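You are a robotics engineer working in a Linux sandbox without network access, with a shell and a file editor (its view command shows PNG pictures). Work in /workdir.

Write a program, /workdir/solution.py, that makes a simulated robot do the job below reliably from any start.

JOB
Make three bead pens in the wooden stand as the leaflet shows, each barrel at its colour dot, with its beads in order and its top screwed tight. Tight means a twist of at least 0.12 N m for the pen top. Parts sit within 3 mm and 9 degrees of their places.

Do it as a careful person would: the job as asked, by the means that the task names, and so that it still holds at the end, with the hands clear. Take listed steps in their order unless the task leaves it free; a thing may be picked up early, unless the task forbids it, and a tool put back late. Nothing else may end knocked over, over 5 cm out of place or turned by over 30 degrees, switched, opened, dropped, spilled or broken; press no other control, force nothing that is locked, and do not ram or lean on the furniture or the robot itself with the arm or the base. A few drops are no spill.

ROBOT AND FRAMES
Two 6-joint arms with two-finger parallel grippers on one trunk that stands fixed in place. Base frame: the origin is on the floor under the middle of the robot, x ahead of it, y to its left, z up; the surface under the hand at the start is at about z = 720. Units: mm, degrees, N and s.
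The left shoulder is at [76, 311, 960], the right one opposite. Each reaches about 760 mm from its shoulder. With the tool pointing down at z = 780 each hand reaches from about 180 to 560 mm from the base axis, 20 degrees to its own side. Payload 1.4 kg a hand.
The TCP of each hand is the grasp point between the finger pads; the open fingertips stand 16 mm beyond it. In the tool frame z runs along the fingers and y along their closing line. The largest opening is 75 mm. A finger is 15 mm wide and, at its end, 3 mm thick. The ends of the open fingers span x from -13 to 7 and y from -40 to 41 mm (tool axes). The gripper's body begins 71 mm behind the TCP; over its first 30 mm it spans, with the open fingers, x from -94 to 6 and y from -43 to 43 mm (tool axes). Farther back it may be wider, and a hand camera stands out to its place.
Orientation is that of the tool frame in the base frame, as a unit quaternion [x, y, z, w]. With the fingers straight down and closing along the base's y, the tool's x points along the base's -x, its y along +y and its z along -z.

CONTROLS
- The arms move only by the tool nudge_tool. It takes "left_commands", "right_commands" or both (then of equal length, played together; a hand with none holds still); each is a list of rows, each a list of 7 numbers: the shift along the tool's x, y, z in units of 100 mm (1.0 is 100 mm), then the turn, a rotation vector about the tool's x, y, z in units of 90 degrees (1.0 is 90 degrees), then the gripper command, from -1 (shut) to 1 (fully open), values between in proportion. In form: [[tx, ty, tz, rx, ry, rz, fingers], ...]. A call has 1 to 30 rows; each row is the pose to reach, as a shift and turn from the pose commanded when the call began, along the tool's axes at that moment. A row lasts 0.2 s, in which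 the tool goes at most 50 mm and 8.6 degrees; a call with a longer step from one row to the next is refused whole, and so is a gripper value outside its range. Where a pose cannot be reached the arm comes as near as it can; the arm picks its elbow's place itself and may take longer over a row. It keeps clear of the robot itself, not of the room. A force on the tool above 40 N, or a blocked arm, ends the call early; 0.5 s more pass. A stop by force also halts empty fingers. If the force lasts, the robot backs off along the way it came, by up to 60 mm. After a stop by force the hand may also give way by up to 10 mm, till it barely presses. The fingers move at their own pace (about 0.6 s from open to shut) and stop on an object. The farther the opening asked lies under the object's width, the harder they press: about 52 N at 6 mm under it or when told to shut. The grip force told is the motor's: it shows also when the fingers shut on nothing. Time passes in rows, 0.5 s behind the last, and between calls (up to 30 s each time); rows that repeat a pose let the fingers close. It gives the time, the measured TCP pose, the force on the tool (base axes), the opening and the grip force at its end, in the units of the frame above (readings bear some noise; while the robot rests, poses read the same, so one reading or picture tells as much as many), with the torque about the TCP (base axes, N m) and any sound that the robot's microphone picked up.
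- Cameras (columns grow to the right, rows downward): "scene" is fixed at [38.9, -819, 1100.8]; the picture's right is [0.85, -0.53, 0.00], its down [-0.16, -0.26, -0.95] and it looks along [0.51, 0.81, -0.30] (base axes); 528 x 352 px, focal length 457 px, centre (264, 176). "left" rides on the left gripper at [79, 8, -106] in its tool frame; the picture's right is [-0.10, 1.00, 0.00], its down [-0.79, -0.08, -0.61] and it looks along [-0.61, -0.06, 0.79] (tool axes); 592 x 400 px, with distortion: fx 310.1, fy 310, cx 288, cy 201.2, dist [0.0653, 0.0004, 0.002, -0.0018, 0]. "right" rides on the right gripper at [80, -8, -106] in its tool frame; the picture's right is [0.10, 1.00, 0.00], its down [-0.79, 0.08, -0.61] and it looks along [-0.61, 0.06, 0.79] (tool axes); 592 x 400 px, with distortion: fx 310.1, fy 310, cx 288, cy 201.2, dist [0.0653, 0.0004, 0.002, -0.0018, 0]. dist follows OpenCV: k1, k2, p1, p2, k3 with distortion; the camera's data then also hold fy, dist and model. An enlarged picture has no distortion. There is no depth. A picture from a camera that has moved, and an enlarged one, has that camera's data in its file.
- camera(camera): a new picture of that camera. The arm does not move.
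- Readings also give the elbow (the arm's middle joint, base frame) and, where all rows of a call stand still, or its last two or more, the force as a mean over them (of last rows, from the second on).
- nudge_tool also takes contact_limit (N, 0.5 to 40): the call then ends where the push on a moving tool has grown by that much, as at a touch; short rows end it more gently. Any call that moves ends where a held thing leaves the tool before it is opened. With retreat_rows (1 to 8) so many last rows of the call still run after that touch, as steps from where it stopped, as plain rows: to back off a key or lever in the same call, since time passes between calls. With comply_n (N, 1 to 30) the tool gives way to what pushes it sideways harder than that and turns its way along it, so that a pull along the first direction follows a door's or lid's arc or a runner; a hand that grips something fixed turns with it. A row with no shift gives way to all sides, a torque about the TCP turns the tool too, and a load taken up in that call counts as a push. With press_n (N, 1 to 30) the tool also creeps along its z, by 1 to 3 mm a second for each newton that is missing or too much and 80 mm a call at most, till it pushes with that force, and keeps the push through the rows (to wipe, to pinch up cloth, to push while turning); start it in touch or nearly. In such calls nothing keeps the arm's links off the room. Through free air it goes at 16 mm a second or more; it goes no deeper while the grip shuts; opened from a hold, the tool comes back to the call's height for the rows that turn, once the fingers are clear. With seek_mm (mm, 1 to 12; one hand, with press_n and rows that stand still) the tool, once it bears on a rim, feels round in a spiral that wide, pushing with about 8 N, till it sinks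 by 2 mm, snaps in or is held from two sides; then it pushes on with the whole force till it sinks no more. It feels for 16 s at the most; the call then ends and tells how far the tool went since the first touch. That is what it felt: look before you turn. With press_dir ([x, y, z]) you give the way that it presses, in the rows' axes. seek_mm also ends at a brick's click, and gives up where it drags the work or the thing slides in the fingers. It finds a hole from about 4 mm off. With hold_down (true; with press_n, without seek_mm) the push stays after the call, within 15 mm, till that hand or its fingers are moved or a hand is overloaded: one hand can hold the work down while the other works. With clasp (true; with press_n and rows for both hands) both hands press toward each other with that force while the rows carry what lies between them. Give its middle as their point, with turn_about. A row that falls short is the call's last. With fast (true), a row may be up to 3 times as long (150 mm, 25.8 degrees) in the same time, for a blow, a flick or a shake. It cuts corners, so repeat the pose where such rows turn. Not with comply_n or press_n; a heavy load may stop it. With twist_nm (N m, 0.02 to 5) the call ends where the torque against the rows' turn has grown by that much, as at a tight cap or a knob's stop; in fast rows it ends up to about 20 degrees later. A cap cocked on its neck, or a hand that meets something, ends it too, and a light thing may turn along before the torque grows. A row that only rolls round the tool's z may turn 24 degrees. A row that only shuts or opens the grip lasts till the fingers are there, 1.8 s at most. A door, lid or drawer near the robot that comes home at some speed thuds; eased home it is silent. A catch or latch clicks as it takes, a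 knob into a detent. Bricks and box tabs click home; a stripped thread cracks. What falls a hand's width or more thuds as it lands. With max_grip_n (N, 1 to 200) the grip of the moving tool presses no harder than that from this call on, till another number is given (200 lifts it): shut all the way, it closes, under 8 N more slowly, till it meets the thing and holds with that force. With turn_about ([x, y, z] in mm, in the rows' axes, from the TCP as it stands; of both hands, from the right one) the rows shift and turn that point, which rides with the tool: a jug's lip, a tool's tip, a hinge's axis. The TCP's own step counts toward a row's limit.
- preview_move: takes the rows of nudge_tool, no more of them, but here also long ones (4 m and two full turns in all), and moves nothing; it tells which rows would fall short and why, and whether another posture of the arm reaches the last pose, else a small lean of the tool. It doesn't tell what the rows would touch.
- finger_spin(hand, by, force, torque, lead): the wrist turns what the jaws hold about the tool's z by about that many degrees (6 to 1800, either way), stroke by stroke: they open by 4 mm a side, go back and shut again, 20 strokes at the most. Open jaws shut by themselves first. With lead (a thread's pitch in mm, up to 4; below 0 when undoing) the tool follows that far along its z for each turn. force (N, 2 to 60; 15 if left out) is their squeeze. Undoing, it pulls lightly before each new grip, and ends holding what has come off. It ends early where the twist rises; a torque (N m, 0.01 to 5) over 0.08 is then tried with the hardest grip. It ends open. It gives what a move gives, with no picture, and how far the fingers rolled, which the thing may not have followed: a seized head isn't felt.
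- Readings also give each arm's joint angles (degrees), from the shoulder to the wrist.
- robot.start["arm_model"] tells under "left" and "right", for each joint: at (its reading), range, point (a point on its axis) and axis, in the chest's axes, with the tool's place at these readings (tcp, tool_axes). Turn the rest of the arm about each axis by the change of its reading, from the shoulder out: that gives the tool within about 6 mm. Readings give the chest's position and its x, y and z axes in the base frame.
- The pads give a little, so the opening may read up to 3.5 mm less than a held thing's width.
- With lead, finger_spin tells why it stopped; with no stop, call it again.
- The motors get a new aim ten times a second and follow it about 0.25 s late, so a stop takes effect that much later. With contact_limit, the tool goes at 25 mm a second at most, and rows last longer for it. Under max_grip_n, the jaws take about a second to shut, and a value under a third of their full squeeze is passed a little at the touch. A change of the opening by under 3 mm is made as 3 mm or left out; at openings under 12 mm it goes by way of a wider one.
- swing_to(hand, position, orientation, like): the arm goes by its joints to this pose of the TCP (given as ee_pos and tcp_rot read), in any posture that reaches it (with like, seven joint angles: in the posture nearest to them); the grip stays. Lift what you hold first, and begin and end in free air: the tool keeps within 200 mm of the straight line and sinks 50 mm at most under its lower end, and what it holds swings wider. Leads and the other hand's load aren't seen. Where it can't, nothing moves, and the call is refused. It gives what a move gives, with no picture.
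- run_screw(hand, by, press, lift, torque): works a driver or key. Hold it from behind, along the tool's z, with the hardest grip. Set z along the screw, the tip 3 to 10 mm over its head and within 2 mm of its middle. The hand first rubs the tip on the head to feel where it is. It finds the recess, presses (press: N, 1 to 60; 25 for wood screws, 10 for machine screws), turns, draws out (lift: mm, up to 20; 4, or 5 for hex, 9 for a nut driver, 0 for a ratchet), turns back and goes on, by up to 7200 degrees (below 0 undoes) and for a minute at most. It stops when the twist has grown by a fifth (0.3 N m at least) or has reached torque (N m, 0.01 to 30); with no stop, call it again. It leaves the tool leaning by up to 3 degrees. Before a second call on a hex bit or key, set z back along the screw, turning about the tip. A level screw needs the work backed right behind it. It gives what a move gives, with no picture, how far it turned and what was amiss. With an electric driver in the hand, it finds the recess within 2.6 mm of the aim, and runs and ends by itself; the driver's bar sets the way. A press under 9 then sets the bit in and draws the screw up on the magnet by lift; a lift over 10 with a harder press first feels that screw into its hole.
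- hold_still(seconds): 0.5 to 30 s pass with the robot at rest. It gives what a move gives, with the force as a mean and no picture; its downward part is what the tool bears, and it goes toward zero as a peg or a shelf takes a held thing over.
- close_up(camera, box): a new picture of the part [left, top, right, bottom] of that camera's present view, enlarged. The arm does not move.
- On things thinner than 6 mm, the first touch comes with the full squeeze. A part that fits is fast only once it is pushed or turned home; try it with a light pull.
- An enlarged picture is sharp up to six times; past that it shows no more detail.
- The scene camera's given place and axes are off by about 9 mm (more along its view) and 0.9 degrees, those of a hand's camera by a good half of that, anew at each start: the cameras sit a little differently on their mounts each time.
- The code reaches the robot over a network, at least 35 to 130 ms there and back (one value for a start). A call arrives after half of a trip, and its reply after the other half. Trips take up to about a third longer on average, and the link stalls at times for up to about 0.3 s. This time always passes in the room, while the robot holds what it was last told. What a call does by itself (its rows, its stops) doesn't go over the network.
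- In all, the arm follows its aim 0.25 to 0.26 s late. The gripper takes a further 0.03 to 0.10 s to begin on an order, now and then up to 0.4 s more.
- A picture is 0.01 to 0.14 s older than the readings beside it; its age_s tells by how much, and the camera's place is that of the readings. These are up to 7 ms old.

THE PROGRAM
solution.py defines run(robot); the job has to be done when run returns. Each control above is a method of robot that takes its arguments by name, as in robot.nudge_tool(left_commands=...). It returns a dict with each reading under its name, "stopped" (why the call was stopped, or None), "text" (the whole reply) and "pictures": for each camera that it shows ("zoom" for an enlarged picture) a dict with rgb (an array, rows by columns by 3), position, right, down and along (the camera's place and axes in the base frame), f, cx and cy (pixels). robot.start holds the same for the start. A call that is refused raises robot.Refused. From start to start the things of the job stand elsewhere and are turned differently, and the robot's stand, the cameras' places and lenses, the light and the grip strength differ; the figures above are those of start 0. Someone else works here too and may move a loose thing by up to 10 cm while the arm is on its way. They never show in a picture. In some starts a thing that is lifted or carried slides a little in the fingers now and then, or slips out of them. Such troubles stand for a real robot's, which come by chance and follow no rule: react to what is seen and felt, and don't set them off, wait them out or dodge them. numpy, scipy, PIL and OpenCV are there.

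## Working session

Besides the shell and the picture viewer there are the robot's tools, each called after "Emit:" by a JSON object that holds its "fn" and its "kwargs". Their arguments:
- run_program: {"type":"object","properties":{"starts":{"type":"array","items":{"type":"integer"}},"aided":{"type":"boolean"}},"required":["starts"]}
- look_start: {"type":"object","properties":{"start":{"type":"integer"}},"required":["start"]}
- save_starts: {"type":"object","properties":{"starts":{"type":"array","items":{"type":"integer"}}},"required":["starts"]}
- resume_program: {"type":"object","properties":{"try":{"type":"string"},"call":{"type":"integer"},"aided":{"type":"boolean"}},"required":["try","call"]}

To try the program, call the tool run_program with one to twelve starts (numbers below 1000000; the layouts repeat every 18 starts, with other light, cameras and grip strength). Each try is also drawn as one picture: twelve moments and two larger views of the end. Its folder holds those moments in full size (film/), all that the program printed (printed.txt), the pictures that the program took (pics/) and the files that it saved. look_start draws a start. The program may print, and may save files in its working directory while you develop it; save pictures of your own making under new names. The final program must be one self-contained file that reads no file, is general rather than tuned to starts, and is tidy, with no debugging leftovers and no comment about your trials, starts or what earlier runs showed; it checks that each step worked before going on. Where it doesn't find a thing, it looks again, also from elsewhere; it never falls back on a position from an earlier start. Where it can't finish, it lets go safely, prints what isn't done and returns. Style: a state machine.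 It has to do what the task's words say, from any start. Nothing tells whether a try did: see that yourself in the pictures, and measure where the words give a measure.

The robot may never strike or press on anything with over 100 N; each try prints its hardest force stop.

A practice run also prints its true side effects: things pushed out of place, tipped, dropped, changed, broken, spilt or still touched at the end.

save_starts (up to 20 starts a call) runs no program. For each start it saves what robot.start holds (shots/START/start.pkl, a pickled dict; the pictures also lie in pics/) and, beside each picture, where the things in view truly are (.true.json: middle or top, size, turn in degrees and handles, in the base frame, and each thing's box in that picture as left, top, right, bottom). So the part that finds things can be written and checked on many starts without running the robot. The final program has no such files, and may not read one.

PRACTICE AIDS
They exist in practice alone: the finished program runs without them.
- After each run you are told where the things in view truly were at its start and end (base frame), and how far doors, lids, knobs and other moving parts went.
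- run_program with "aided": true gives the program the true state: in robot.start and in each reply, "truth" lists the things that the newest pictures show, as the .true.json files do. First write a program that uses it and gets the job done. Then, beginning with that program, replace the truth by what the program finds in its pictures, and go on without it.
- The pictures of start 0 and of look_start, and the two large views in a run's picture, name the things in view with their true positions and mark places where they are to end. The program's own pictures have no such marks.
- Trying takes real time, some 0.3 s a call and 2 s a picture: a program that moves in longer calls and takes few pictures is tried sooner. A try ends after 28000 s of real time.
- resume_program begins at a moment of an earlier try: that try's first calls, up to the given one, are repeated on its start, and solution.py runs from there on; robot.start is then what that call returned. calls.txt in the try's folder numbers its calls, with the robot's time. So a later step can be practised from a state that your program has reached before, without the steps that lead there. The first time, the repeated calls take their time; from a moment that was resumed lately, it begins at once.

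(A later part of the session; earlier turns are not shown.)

View /tmp/m.png

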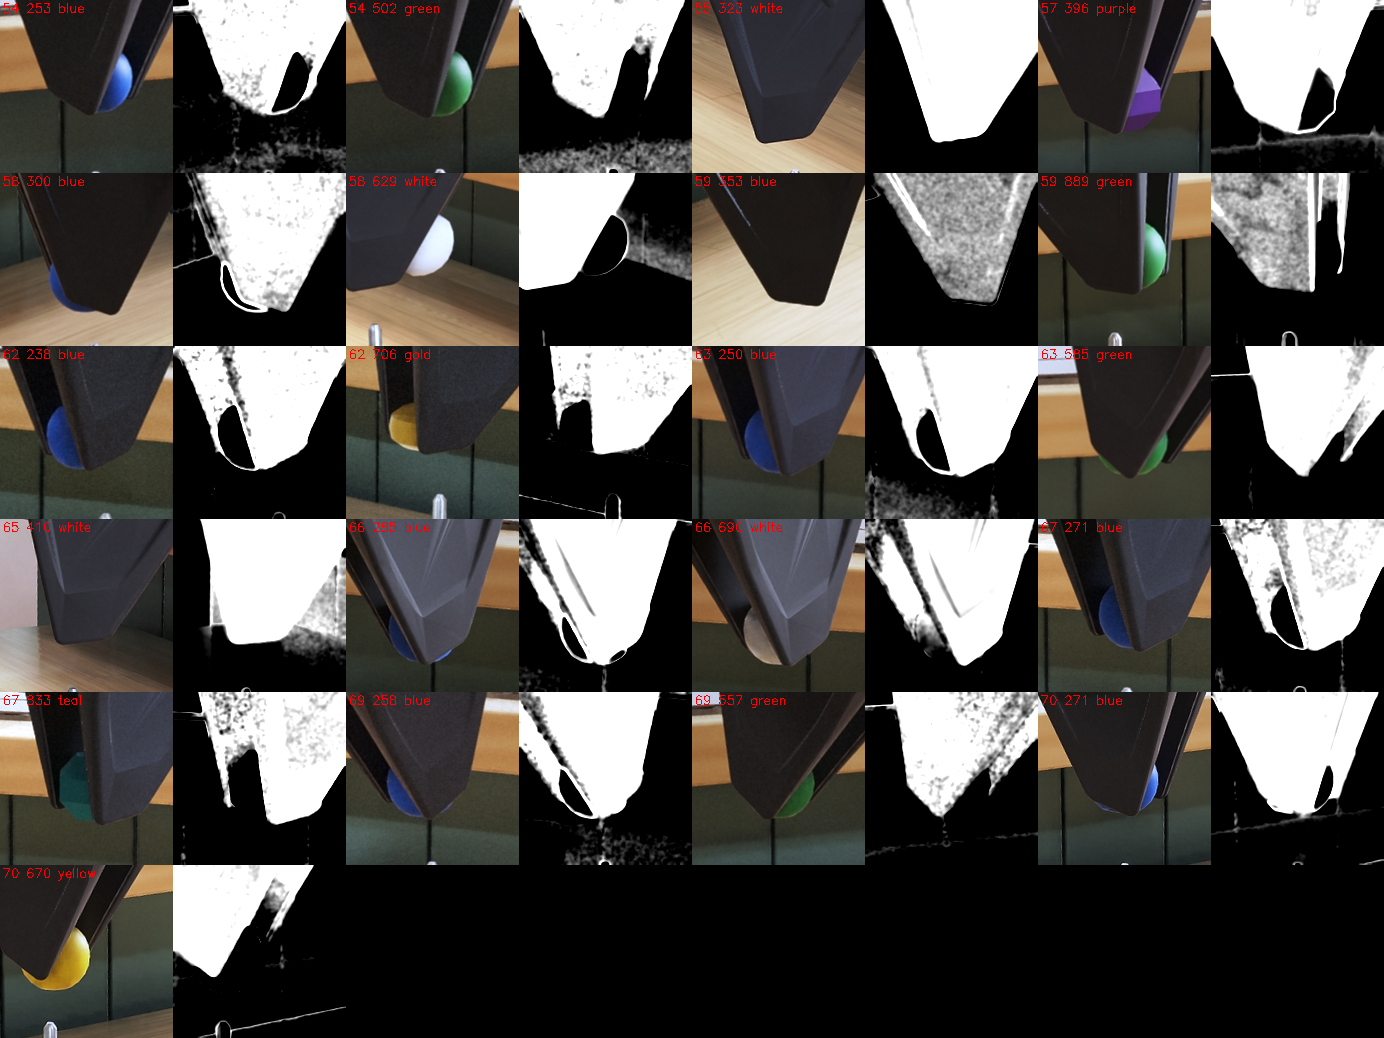

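```bash
cd /workdir; wc -l src/*.py; cat src/00_head.py src/05_things.py src/10_arm.py
```

```text
    74 src/00_head.py
   110 src/05_things.py
   398 src/10_arm.py
   185 src/20_view.py
   285 src/30_find.py
    81 src/40_calibrate.py
   228 src/50_room.py
   214 src/55_grips.py
   280 src/60_survey.py
   444 src/70_work.py
   179 src/80_job.py
  2478 total
"""Makes three bead pens in the wooden stand, in the order of the leaflet.

Units are mm and degrees, in the robot's base frame.
"""
import itertools
import re
from dataclasses import dataclass, field
from functools import cached_property

import cv2
import numpy as np
from scipy.spatial import cKDTree
from scipy.spatial.transform import Rotation

UP = np.array([0.0, 0.0, 1.0])


class Trouble(Exception):
    """A step did not work; the state machine decides what follows."""


def unit(v):
    return v / np.linalg.norm(v, axis=-1, keepdims=True)


def wrap(angle, period=360.0):
    return (angle + period / 2) % period - period / 2


def heading(v):
    return np.degrees(np.arctan2(v[..., 1], v[..., 0]))


def level(angle):
    """The level unit vector with this heading."""
    a = np.radians(angle)
    return np.stack([np.cos(a), np.sin(a), np.zeros_like(a)], axis=-1)


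def turn(axis, angle):
    """Rotation matrices about one unit axis, for one angle or many."""
    x, y, z = axis
    cross = np.array([[0, -z, y], [z, 0, -x], [-y, x, 0]])
    a = np.radians(np.asarray(angle, float))[..., None, None]
    return np.eye(3) + np.sin(a) * cross + (1 - np.cos(a)) * (cross @ cross)


def spin(rotvec):
    return Rotation.from_rotvec(rotvec, degrees=True).as_matrix()


def rotvec(matrix):
    return Rotation.from_matrix(matrix).as_rotvec(degrees=True)


def frame(axis):
    """The least turn that takes the upright to this axis."""
    hinge = np.cross(UP, axis) + [1e-9, 0, 0]
    return turn(unit(hinge), np.degrees(np.arccos(np.clip(axis[2], -1, 1))))


def circle(radius, z=0.0, count=24, start=0.0):
    return radius * level(start + np.arange(count) * 360 / count) + z * UP


def attitude(yaw, tilt):
    """Tool axes with level jaws and the fingers leaning from straight down toward the heading yaw."""
    return turn(UP, yaw) @ turn((0, -1, 0), tilt) @ np.diag([-1.0, 1.0, -1.0])


def yaw_and_tilt(axes):
    yaw = heading(axes[:, 1]) - 90
    return wrap(yaw), np.degrees(np.arctan2(axes[:, 2] @ level(yaw), -axes[2, 2]))


# ---------------------------------------------------------------- the things of the job

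TABLE_Z = 720.0
MAT_Z = 726.0
BENCH = np.array([[140.0, -640.0], [760.0, 640.0]])


@dataclass(frozen=True)
class Shape:
    """A part with its axis along z: the profile lists (radius, height above its middle)."""
    width: float
    height: float
    profile: tuple
    sides: int = 24

    def hull(self, facing=0.0):
        return np.vstack([circle(r, z, self.sides, facing + 180 / self.sides) for r, z in self.profile])

    @property
    def mouth(self):
        """How far from the middle the bore begins."""
        return self.height / 2 - 0.7


def mirrored(*profile):
    return tuple((r, side * z) for r, z in profile for side in (1, -1))


ROUND = Shape(16.0, 14.0, mirrored((8, 0), (7.7, 2.1), (6.9, 4.0), (5.6, 5.7), (3.9, 7)))
FACETED = Shape(16.0, 14.0, mirrored((9.2, 2.3), (4.8, 7)), 6)
FLAT = Shape(18.0, 8.0, mirrored((9, 1.4), (7.4, 2.9), (4.5, 4)))
CAP = Shape(12.0, 14.0, ((6.1, -7), (6.1, 4.3), (5.5, 5.8), (4.2, 7)), 12)
BORE = 1.9

# Shape and colour (relative to the mat) of each kind of loose part.
KINDS = {
    "white": (ROUND, (0.98, 1.02, 1.12)),
    "red": (ROUND, (0.80, 0.15, 0.17)),
    "blue": (ROUND, (0.20, 0.39, 0.89)),
    "yellow": (ROUND, (0.98, 0.89, 0.22)),
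    "green": (ROUND, (0.29, 0.66, 0.35)),
    "pink": (FACETED, (0.99, 0.62, 0.86)),
    "teal": (FACETED, (0.16, 0.60, 0.65)),
    "purple": (FACETED, (0.52, 0.29, 0.84)),
    "gold": (FLAT, (0.99, 0.90, 0.46)),
    "black": (FLAT, (0.21, 0.21, 0.24)),
    "top": (CAP, (0.85, 0.83, 0.86)),
}

# What goes on each barrel, from the bottom up.
LEAFLET = {
    "pink": ("white", "pink", "gold", "red", "top"),
    "teal": ("blue", "gold", "white", "teal", "top"),
    "purple": ("purple", "yellow", "green", "black", "top"),
}

STAND_TOP_Z = 766.0
RACK_TOP_Z = 750.0
SOCKET_FLOOR_Z = 732.0
SOCKET_RADIUS = 5.25
SOCKET_PITCH = 70.0
DOT_FROM_SOCKET = np.array([-27.0, 0.0, -15.0])
BARREL_RADIUS = 5.0
BARREL_LENGTH = 84.0
ROD_RADIUS = 1.5
ROD_LENGTH = 56.0
COLLAR = 4.0
NIB = 14.0

# Corners of what is fixed round the stand: x and y from its middle, z from the floor.
MAT = np.array([[-160, -419, TABLE_Z - 50], [116, 419, MAT_Z]])
TABLE = np.array([[-208, -900, TABLE_Z - 50], [400, 900, TABLE_Z]])
FIXTURES = np.array([
    [[-28, -106, MAT_Z], [28, 106, STAND_TOP_Z]],
    [[-35, -112, MAT_Z], [35, 112, MAT_Z + 10]],
    [[64, -347, MAT_Z], [96, -193, RACK_TOP_Z]],
    [[-90, 480, TABLE_Z], [170, 720, TABLE_Z + 110]],
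    [[215, -900, TABLE_Z], [600, 900, TABLE_Z + 380]],
])
RACK = np.array([80.0, -270.0, MAT_Z])
PINS = np.array([(x, y, MAT_Z) for x in (-110, -50, 10) for y in (190, 245, 300)])

# The slab that the arms stand on, and how far from it the robot wants its readings to stay.
PLATE = np.array([[-194, -424, 809], [155, 424, 855]])
PLATE_MARGIN = 11.0

# A finger in the tool's frame: the rear corner of its tip, and (z, x of its front edge, thickness) up to its root.
FINGERTIP = np.array([6.0, 1.4, 16.0])
HEEL = FINGERTIP * [1, 0, 1]
TIP_WIDTH = 11.0
FINGER = ((16, -5, 3), (12, -9, 4), (7, -14, 5.5), (0, -21, 7), (-7, -28, 9.5), (-14, -35, 13), (-21, -42, 16.5),
          (-29, -51, 20), (-36, -61, 23), (-44, -78, 27), (-51, -92, 29), (-62, -92, 29))

# How far under its neck a barrel is carried.
BARREL_GRIP = 15.0

# Where between the pads a barrel is held still, and at which tilt and height.
HOLD_POINT = np.array([1.0, 0.0, 12.0])
HOLD_TILT = 71.0
HOLD_Z = 786.0

# How far below a top's middle the fingers reach when they turn it, and how wide they open to go back.
TURN_RISE = 4.0
TURN_OPENING = 21.0

# The twist that makes a top tight (N m), how far it is turned on against that, and how far at most in all.
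TIGHT = 0.12
FIRM_TURN = 230.0
MOST_TURN = 2300.0

# ---------------------------------------------------------------- arms

JOINTS = [0, 1, 3, 4, 5, 6]
BACKLASH = np.array([0.15, 0.04, 0.03, 0.03, 0.07, 0.05])
FRICTION_LAG = np.array([0.40, 1.20, 0.70, 0.85, 0.70, 0.70])
PULSE_LIMIT = np.array([0.0, 0.55, 0.45, 0.55, 0.55, 0.55])
FULL_OPENING = 75.0
STRETCHED = 68.0


class Chain:
    """Kinematics of one arm; every method takes one set of joint angles or many."""

    def __init__(self, model, chest, chest_axes):
        self.zero = np.array(model["at"])[JOINTS]
        self.limits = np.array(model["range"])[JOINTS]
        self.points = chest + np.array(model["point"])[JOINTS] @ chest_axes
        self.axes = unit(np.array(model["axis"])[JOINTS] @ chest_axes)
        self.tcp = chest + np.array(model["tcp"]) @ chest_axes
        self.tool = Rotation.from_matrix((np.array(model["tool_axes"]) @ chest_axes).T).as_matrix()
        self.base = self.points[0] * [1, 1, 0]

    def links(self, q):
        rot, shift = np.broadcast_to(np.eye(3), q.shape[:-1] + (3, 3)), 0.0
        axes, points = [], []
        for j in range(6):
            axes.append(rot @ self.axes[j])
            points.append(rot @ self.points[j] + shift)
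            rot = rot @ turn(self.axes[j], q[..., j] - self.zero[j])
            shift = points[j] - rot @ self.points[j]
        return rot @ self.tcp + shift, rot @ self.tool, np.stack(axes, -2), np.stack(points, -2)

    def pose(self, q):
        return self.links(q)[:2]

    def jacobian(self, q, point=np.zeros(3)):
        """Shift (mm) of a point of the tool and turn (degrees) of the tool per degree of each joint."""
        p, rot, axes, points = self.links(q)
        arms = (p + rot @ point)[..., None, :] - points
        return np.concatenate([np.radians(np.cross(axes, arms)), axes], -1).swapaxes(-1, -2)

    def load(self, q):
        """Rough torque of gravity on each joint, N m."""
        p, rot, axes, points = self.links(q)
        masses = [(1, 1.2, points[..., 1:3, :].mean(-2)), (2, 1.0, points[..., 2:4, :].mean(-2)),
                  (3, 0.45, points[..., 4, :]), (5, 1.0, p + rot @ [-35.0, 0.0, -110.0])]
        return sum((np.arange(6) <= last) * (axes * np.cross(at[..., None, :] - points, -UP)).sum(-1) * kg
                   for last, kg, at in masses) * 9.81e-3

    def solve(self, p, rot):
        """Elbow-up joint angles for tool poses, and by how much they miss."""
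        p, rot = np.asarray(p, float), np.asarray(rot, float)
        shape = np.broadcast_shapes(p.shape[:-1], rot.shape[:-2])
        q = np.broadcast_to([0.0, 25.0, 95.0, 30.0, 90.0, 0.0], shape + (6,)).copy()
        q[..., 0] = self.axes[0, 2] * heading(p - 120 * rot[..., 2] - self.base)
        weight = np.array([1, 1, 1, 4, 4, 4.0])
        for _ in range(40):
            at, axes = self.pose(q)
            twist = rotvec((rot @ axes.swapaxes(-1, -2)).reshape(-1, 3, 3)).reshape(shape + (3,))
            miss = np.concatenate([p - at, twist], -1) * weight
            if np.abs(miss).max() < 0.01:
                break
            jac = self.jacobian(q) * weight[:, None]
            normal = jac.swapaxes(-1, -2) @ jac + 0.02 * np.eye(6)
            step = np.linalg.solve(normal, jac.swapaxes(-1, -2) @ miss[..., None])[..., 0]
            step *= 25 / np.maximum(np.abs(step).max(-1, keepdims=True), 25)
            q = np.clip(q + step, self.limits[:, 0], self.limits[:, 1])
        return q, np.linalg.norm(miss, axis=-1)


class Arm:
    """One arm with its gripper, driven joint by joint so that friction and sag can be made up for.

    q are the joint readings, aim the commanded joint angles, and errors the
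    calibrated differences between the readings and the true arm. A wary arm
    asks before each move how far the robot would let it go.
    """

    # Joint offsets, joint flex, tool shift, camera shift, camera turn.
    USUAL_ERRORS = np.r_[np.zeros(6), 0, 0.04, 0.04, 0.3, 0.3, 0, np.zeros(9)]
    ERROR_SPREAD = np.r_[[0.7, 0.8, 1.0, 2.0, 2.0, 2.5], [1e-3, 0.05, 0.05, 0.4, 0.6, 1e-3],
                         [0.8] * 3, [6.0] * 3, [0.8] * 3]

    def __init__(self, robot, side):
        self.robot, self.side = robot, side
        self.sign = 1 if side == "left" else -1
        start = robot.start
        self.chain = Chain(start["arm_model"][side], np.array(start["chest position"]),
                           np.array(start["chest axes"]))
        picture, tool = start["pictures"][side], Rotation.from_quat(start[side + "_tcp_rot"]).as_matrix()
        self.lens = {key: picture[key] for key in ("f", "cx", "cy")}
        self.frame_size = np.array(picture["rgb"].shape[1::-1])
        self.mount_at = tool.T @ (picture["position"] - np.array(start[side + "_ee_pos"]))
        self.mount_axes = tool.T @ camera_axes(picture)
        self.white = np.array([205.0, 197.0, 185.0])
        self.errors = self.USUAL_ERRORS.copy()
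        self.lag = np.array([-FRICTION_LAG, FRICTION_LAG])
        self.kick = np.zeros((2, 6))
        self.slack = np.zeros(6)
        self.q = self.chain.zero.copy()
        self.aim = self.q.copy()
        self.in_step = self.creeping = self.wary = False
        self.read(start)
        self.opening = self.width

    # ---- readings

    def read(self, reply):
        self.reply = reply
        self.width = reply[self.side + "_grip_width"]
        self.squeeze = reply[self.side + "_grip_force"]
        self.force = np.array(reply[self.side + "_force"])
        self.torque = np.array(reply[self.side + "_ft_torque"])
        angles = np.array(reply[self.side + "_joint angles"])[JOINTS]
        axes = Rotation.from_quat(reply[self.side + "_tcp_rot"]).as_matrix()
        self.note(self.fit_joints(angles, np.array(reply[self.side + "_ee_pos"]), axes))

    def fit_joints(self, angles, p, axes):
        """The joint angles that agree best with their own readings and with that of the tool's pose."""
        at, rot = self.chain.pose(angles)
        design = np.vstack([self.chain.jacobian(angles) / 0.06, np.eye(6) / 0.04])
        miss = np.r_[p - at, rotvec(axes @ rot.T), np.zeros(6)] / 0.06
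        return angles + np.linalg.lstsq(design, miss, rcond=None)[0]

    def note(self, q):
        self.slack = np.clip(self.slack + q - self.q, -BACKLASH, BACKLASH)
        self.q = q

    def bend(self, q, errors=None):
        errors = self.errors if errors is None else errors
        return errors[:6] + errors[6:12] * self.chain.load(q)

    def true_pose(self, q, errors=None):
        errors = self.errors if errors is None else errors
        p, rot = self.chain.pose(q + self.bend(q, errors))
        return p + rot @ errors[12:15], rot

    def camera_pose(self, q, errors=None):
        errors = self.errors if errors is None else errors
        p, rot = self.true_pose(q, errors)
        return p + rot @ (self.mount_at + errors[15:18]), rot @ self.mount_axes @ spin(errors[18:21])

    def pose(self):
        return self.true_pose(self.q - self.slack)

    @property
    def yaw(self):
        return yaw_and_tilt(self.pose()[1])[0]

    def locate(self, point):
        p, rot = self.pose()
        return p + rot @ point

    def joints_for(self, p, rot):
        q, miss = self.chain.solve(p - rot @ self.errors[12:15], rot)
        return q - self.bend(q), miss

    # ---- commands

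    def rows(self, aims):
        p0, rot0 = self.chain.pose(self.aim)
        p, rot = self.chain.pose(np.asarray(aims))
        jaws = np.full(len(p), np.clip(2 * self.opening / FULL_OPENING - 1, -1, 1))
        return np.c_[(p - p0) @ rot0 / 100, rotvec(rot0.T @ rot) / 90, jaws].tolist()

    def resync(self):
        """Makes the commanded pose known; where the robot refuses that, it is a guess until the next time."""
        self.aim = self.q + self.lag.mean(0)
        p, rot = self.chain.pose(self.aim)
        try:
            self.read(self.robot.swing_to(hand=self.side, position=p.tolist(),
                                          orientation=Rotation.from_matrix(rot).as_quat().tolist(),
                                          like=np.insert(self.aim, 2, 0).tolist()))
            self.in_step = True
        except self.robot.Refused:
            self.in_step = False

    def allowed(self, aims):
        """How many of these aims the robot would reach before it holds the arm back."""
        text = self.robot.preview_move(**{self.side + "_commands": self.rows(aims)})["text"]
        short = re.search(r"fall short: row (\d+)", text)
        return int(short[1]) - 1 if short else len(aims)

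    def play(self, aims, **options):
        """Runs the joint aims as rows; tells whether all of them were reached."""
        aims = np.clip(aims, self.chain.limits[:, 0] + 0.2, self.chain.limits[:, 1] - 0.2)
        rows, last = [], self.aim
        for aim in aims:
            (p0, p1), (rot0, rot1) = self.chain.pose(np.array([last, aim]))
            count = int(max(np.linalg.norm(p1 - p0) / 45, np.linalg.norm(rotvec(rot0.T @ rot1)) / 7.8)) + 1
            rows += [last + (aim - last) * k / count for k in range(1, count + 1)]
            last = aim
        for first in range(0, len(rows), 30):
            batch = rows[first:first + 30]
            count = self.allowed(batch) if self.wary else len(batch)
            whole = count == len(batch)
            if not whole:
                batch = batch[:min(count, 28)] + [([self.aim] + batch)[count]] * 2
            reply = self.robot.nudge_tool(**{self.side + "_commands": self.rows(batch)}, **options)
            self.aim = batch[-1]
            self.read(reply)
            if reply["stopped"] or "out of reach" in reply["text"]:
                self.resync()
                return False
            if not whole:
                return False
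        return True

    def rest(self):
        """Lets the arm come to rest after a longer move, and reads where it has got to."""
        if self.creeping:
            self.read(self.robot.hold_still(seconds=0.5))
            self.creeping = False

    def follow(self, path, opening=None, **options):
        """Follows a joint path, leading each joint by its friction lag; the fingers go to opening first."""
        aims, at, way = [], self.q.copy(), np.zeros(6)
        if opening is not None:
            self.opening, aims = opening, [self.aim] * 2
        for q in path:
            moves = np.abs(q - at) > 0.2
            way = np.where(moves, np.sign(q - at), way)
            at = np.where(moves, q, at)
            aims.append(q + self.lead(way))
        before, self.creeping = self.q, True
        if not self.play(aims + [aims[-1]] * 2, **options):
            return False
        for j in np.flatnonzero(way):
            if len(path) < 3 or abs(path[-1][j] - path[-3][j]) > 0.3:
                if abs(self.q[j] - before[j]) > 0.3:
                    self.learn(j, way[j], self.aim[j] - self.q[j], 0.4)
                    self.slack[j] = way[j] * BACKLASH[j]
        return True

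    def lead(self, way):
        return self.lag.mean(0) + way * (self.lag[1] - self.lag[0]) / 2

    def learn(self, j, way, lag, rate):
        change = rate * np.clip(lag - self.lag[int(way > 0), j], -0.8, 0.8)
        self.lag[int(way > 0), j] += change
        self.lag[int(way < 0), j] += change / 2
        middle, half = self.lag[:, j].mean(), np.ptp(self.lag[:, j]) / 2
        self.lag[:, j] = middle + np.array([-1, 1]) * np.clip(half, 0.5 * FRICTION_LAG[j], 1.7 * FRICTION_LAG[j])

    def resting_aim(self):
        """The nearest aim at which no joint is about to slip."""
        middle, half = self.lag.mean(0), (self.lag[1] - self.lag[0]) / 2
        return self.q + middle + np.clip(self.aim - self.q - middle, -0.3 * half, 0.3 * half)

    def trim(self, step):
        """Turns joints by small steps: a short pulse makes a stuck joint slip only a little."""
        way, before = np.sign(step), self.q
        side = (way > 0).astype(int), np.arange(6)
        rest, edge = self.resting_aim(), self.q + self.lead(way)
        large = np.abs(step) > PULSE_LIMIT
        small = (way != 0) & ~large
        pulse = rest + (edge + way * self.kick[side] + step - rest) / 0.62
        held = np.where(large, edge + step - 0.08 * way * FRICTION_LAG, rest)
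        after = np.where(large, edge + step - 0.4 * way * FRICTION_LAG, rest + step / 2)
        aims = [held] * (3 * large.any()) + [np.where(small, pulse, held), after, after]
        if not self.play(aims):
            return False
        moved = (self.q - before) * way
        for j in np.flatnonzero(large):
            self.learn(j, way[j], held[j] - self.q[j], 0.5)
        short = np.where(moved < 0.04, 0.18, np.clip(0.6 * (np.abs(step) - moved), -0.25, 0.1))
        self.kick[side] = np.clip(self.kick[side] + small * short, -0.6, 0.8)
        for j in np.flatnonzero((way == 0) & (np.abs(self.q - before) > 0.12)):
            self.lag[:, j] -= np.clip(self.q[j] - before[j], -0.25, 0.25)
        return True

    def settle(self, goal, axes, point=np.zeros(3), way=UP, across=0.6, along=1.0, tries=14):
        """Brings a point of the tool to goal, within one tolerance along way and one across it."""
        scale = np.eye(6) / 2.5
        scale[:3, :3] = np.outer(way, way) / along + (np.eye(3) - np.outer(way, way)) / across
        effort = np.array([5.0, 2.5, 2.5, 0.8, 0.6, 1.0])
        least = np.array([0.25, 0.08, 0.12, 0.04, 0.04, 0.4])
        for _ in range(tries):
            p, rot = self.pose()
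            miss = scale @ np.r_[goal - p - rot @ point, rotvec(axes @ rot.T)]
            rise = miss[:3] @ way
            if max(np.linalg.norm(miss[:3] - rise * way), abs(rise), np.abs(miss[3:]).max() / 1.3) < 1:
                return True
            jac = scale @ self.chain.jacobian(self.q, point)
            free = np.ones(6, bool)
            while True:
                step = np.linalg.solve((jac * free).T @ (jac * free) + np.diag(0.1 * effort ** 2),
                                       (jac * free).T @ miss)
                worth = np.where(free, np.abs(step) / least, np.inf)
                if worth.min() > 1 or free.sum() == 1:
                    break
                free[worth.argmin()] = False
            if not self.trim(step + np.sign(step) * BACKLASH - free * self.slack):
                return False
        return False

    def arc(self, point, q=None):
        """How a point of the tool moves when the shoulder alone lowers it by 1 mm."""
        way = self.chain.jacobian(self.q if q is None else q, point)[:3, 1]
        return way / -way[2]

    def dip(self, depth, point, pace=2.5, again=False):
        """Lowers a point of the tool by the shoulder alone, so that no other joint slips; tells how far it went."""
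        shoulder, height = np.arange(6) == 1, self.locate(point)[2]
        step = shoulder * depth / -self.chain.jacobian(self.q, point)[2, 1]
        edge = np.where(shoulder, self.q + self.lead(np.sign(step)), self.resting_aim())
        if self.q[2] < STRETCHED:
            edge[2] = self.q[2] - 0.25 * np.sign(depth)
        edge = self.aim if again else edge
        shares = np.linspace(0, 1, int(abs(depth) / pace) + 2)[1:]
        self.play([edge + share * step for share in np.r_[shares, 1.0]])
        return height - self.locate(point)[2]

    def hover(self, goal, rot, point, height, across, along=2.5):
        """Brings a point of the tool to where a dip by height will take it to goal."""
        arc = self.arc(point, self.joints_for(goal - rot @ point, rot)[0])
        gate = goal - height * arc
        if np.linalg.norm(self.locate(point) - gate) > 8:
            self.go((gate - rot @ point, *yaw_and_tilt(rot)), pace=6)
        return self.settle(gate, rot, point, unit(arc), across, along)

    def sink(self, depth, point, patience=3):
        """Dips by depth even if the shoulder starts late; tells whether nothing stopped it."""
        gone = self.dip(depth, point, pace=2.0)
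        while gone < depth - 0.8 and patience:
            step = self.dip(3.0, point, again=True)
            gone, patience = gone + step, patience - (step < 1.2)
        return patience > 0

    def touch_down(self, point, z):
        """Sinks a point of the tool to a height, and on from there until something stops it."""
        self.dip(self.locate(point)[2] - z, point, pace=2.0)
        stalls = 0
        while stalls < (1 if self.force[2] > 3.5 else 3) and self.locate(point)[2] > z - 12:
            stalls = stalls + 1 if self.dip(3.0, point, again=True) < 1.2 else 0

    def route(self, stops, pace=25.0):
        """Joint path through (position, yaw, tilt) stops, curving round the arm's base, and its misses."""
        def polar(p, yaw, tilt):
            out = p - self.chain.base
            return np.array([np.hypot(*out[:2]), heading(out), p[2], wrap(yaw - heading(out)), tilt])

        p, rot = self.pose()
        last, knots = polar(p, *yaw_and_tilt(rot)), []
        for stop in stops:
            knot = polar(*stop)
            change = knot - last
            length = np.linalg.norm([change[0], np.radians(change[1]) * knot[0], change[2]])
            count = int(max(length / pace, np.hypot(change[1] + change[3], change[4]) / 5.5)) + 1
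            knots += [last + change * k / count for k in range(1, count + 1)]
            last = knot
        radius, azimuth, z, yaw, tilt = np.array(knots).T
        points = self.chain.base + radius[:, None] * level(azimuth) + z[:, None] * UP
        return self.joints_for(points, attitude(azimuth + yaw, tilt))

    def go(self, *stops, pace=25.0, **options):
        return self.follow(self.route(stops, pace)[0], **options)

    def shift(self, step, pace=10.0):
        p, rot = self.pose()
        return self.go((p + step, *yaw_and_tilt(rot)), pace=pace)

    def pivot(self, centre, point, yaw, tilt, **options):
        """Turns the tool about the upright through centre, where a point of it stays; gives how far it may turn."""
        start = self.yaw
        sweep = wrap(yaw - start)
        rot = attitude(start + np.linspace(0, sweep, int(abs(sweep) / 7) + 2)[1:], tilt)
        whole = self.follow(self.joints_for(centre - rot @ point, rot)[0], **options)
        return yaw if whole else self.yaw - 3 * np.sign(sweep)

    def grip(self, opening, **options):
        self.opening = opening
        return self.play([self.resting_aim()] * 3, **options)

    def twist(self, centre):
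        """The torque on the tool about the upright through centre, N m."""
        return self.torque[2] + np.cross(self.pose()[0] - centre, self.force)[2] / 1000

    # ---- pictures

    def look(self, zoom=1.0, at=None, centre=None):
        """A picture without distortion, enlarged round a point of the room or a pixel of the full view."""
        self.rest()
        half = self.frame_size / zoom / 2
        if at is not None:
            p, axes = self.camera_pose(self.q - self.slack)
            local = (at - p) @ axes
            centre = [self.lens["cx"], self.lens["cy"]] + self.lens["f"] * local[:2] / max(local[2], 1.0)
        centre = np.clip(half if centre is None else centre, half, self.frame_size - half)
        box = np.rint(np.r_[centre - half, centre + half]).astype(int).tolist()
        picture = self.robot.close_up(camera=self.side, box=box)["pictures"]["zoom"]
        return View(self, self.q - self.slack, picture)


def camera_axes(picture):
    return Rotation.from_matrix(np.c_[picture["right"], picture["down"], picture["along"]]).as_matrix()
```

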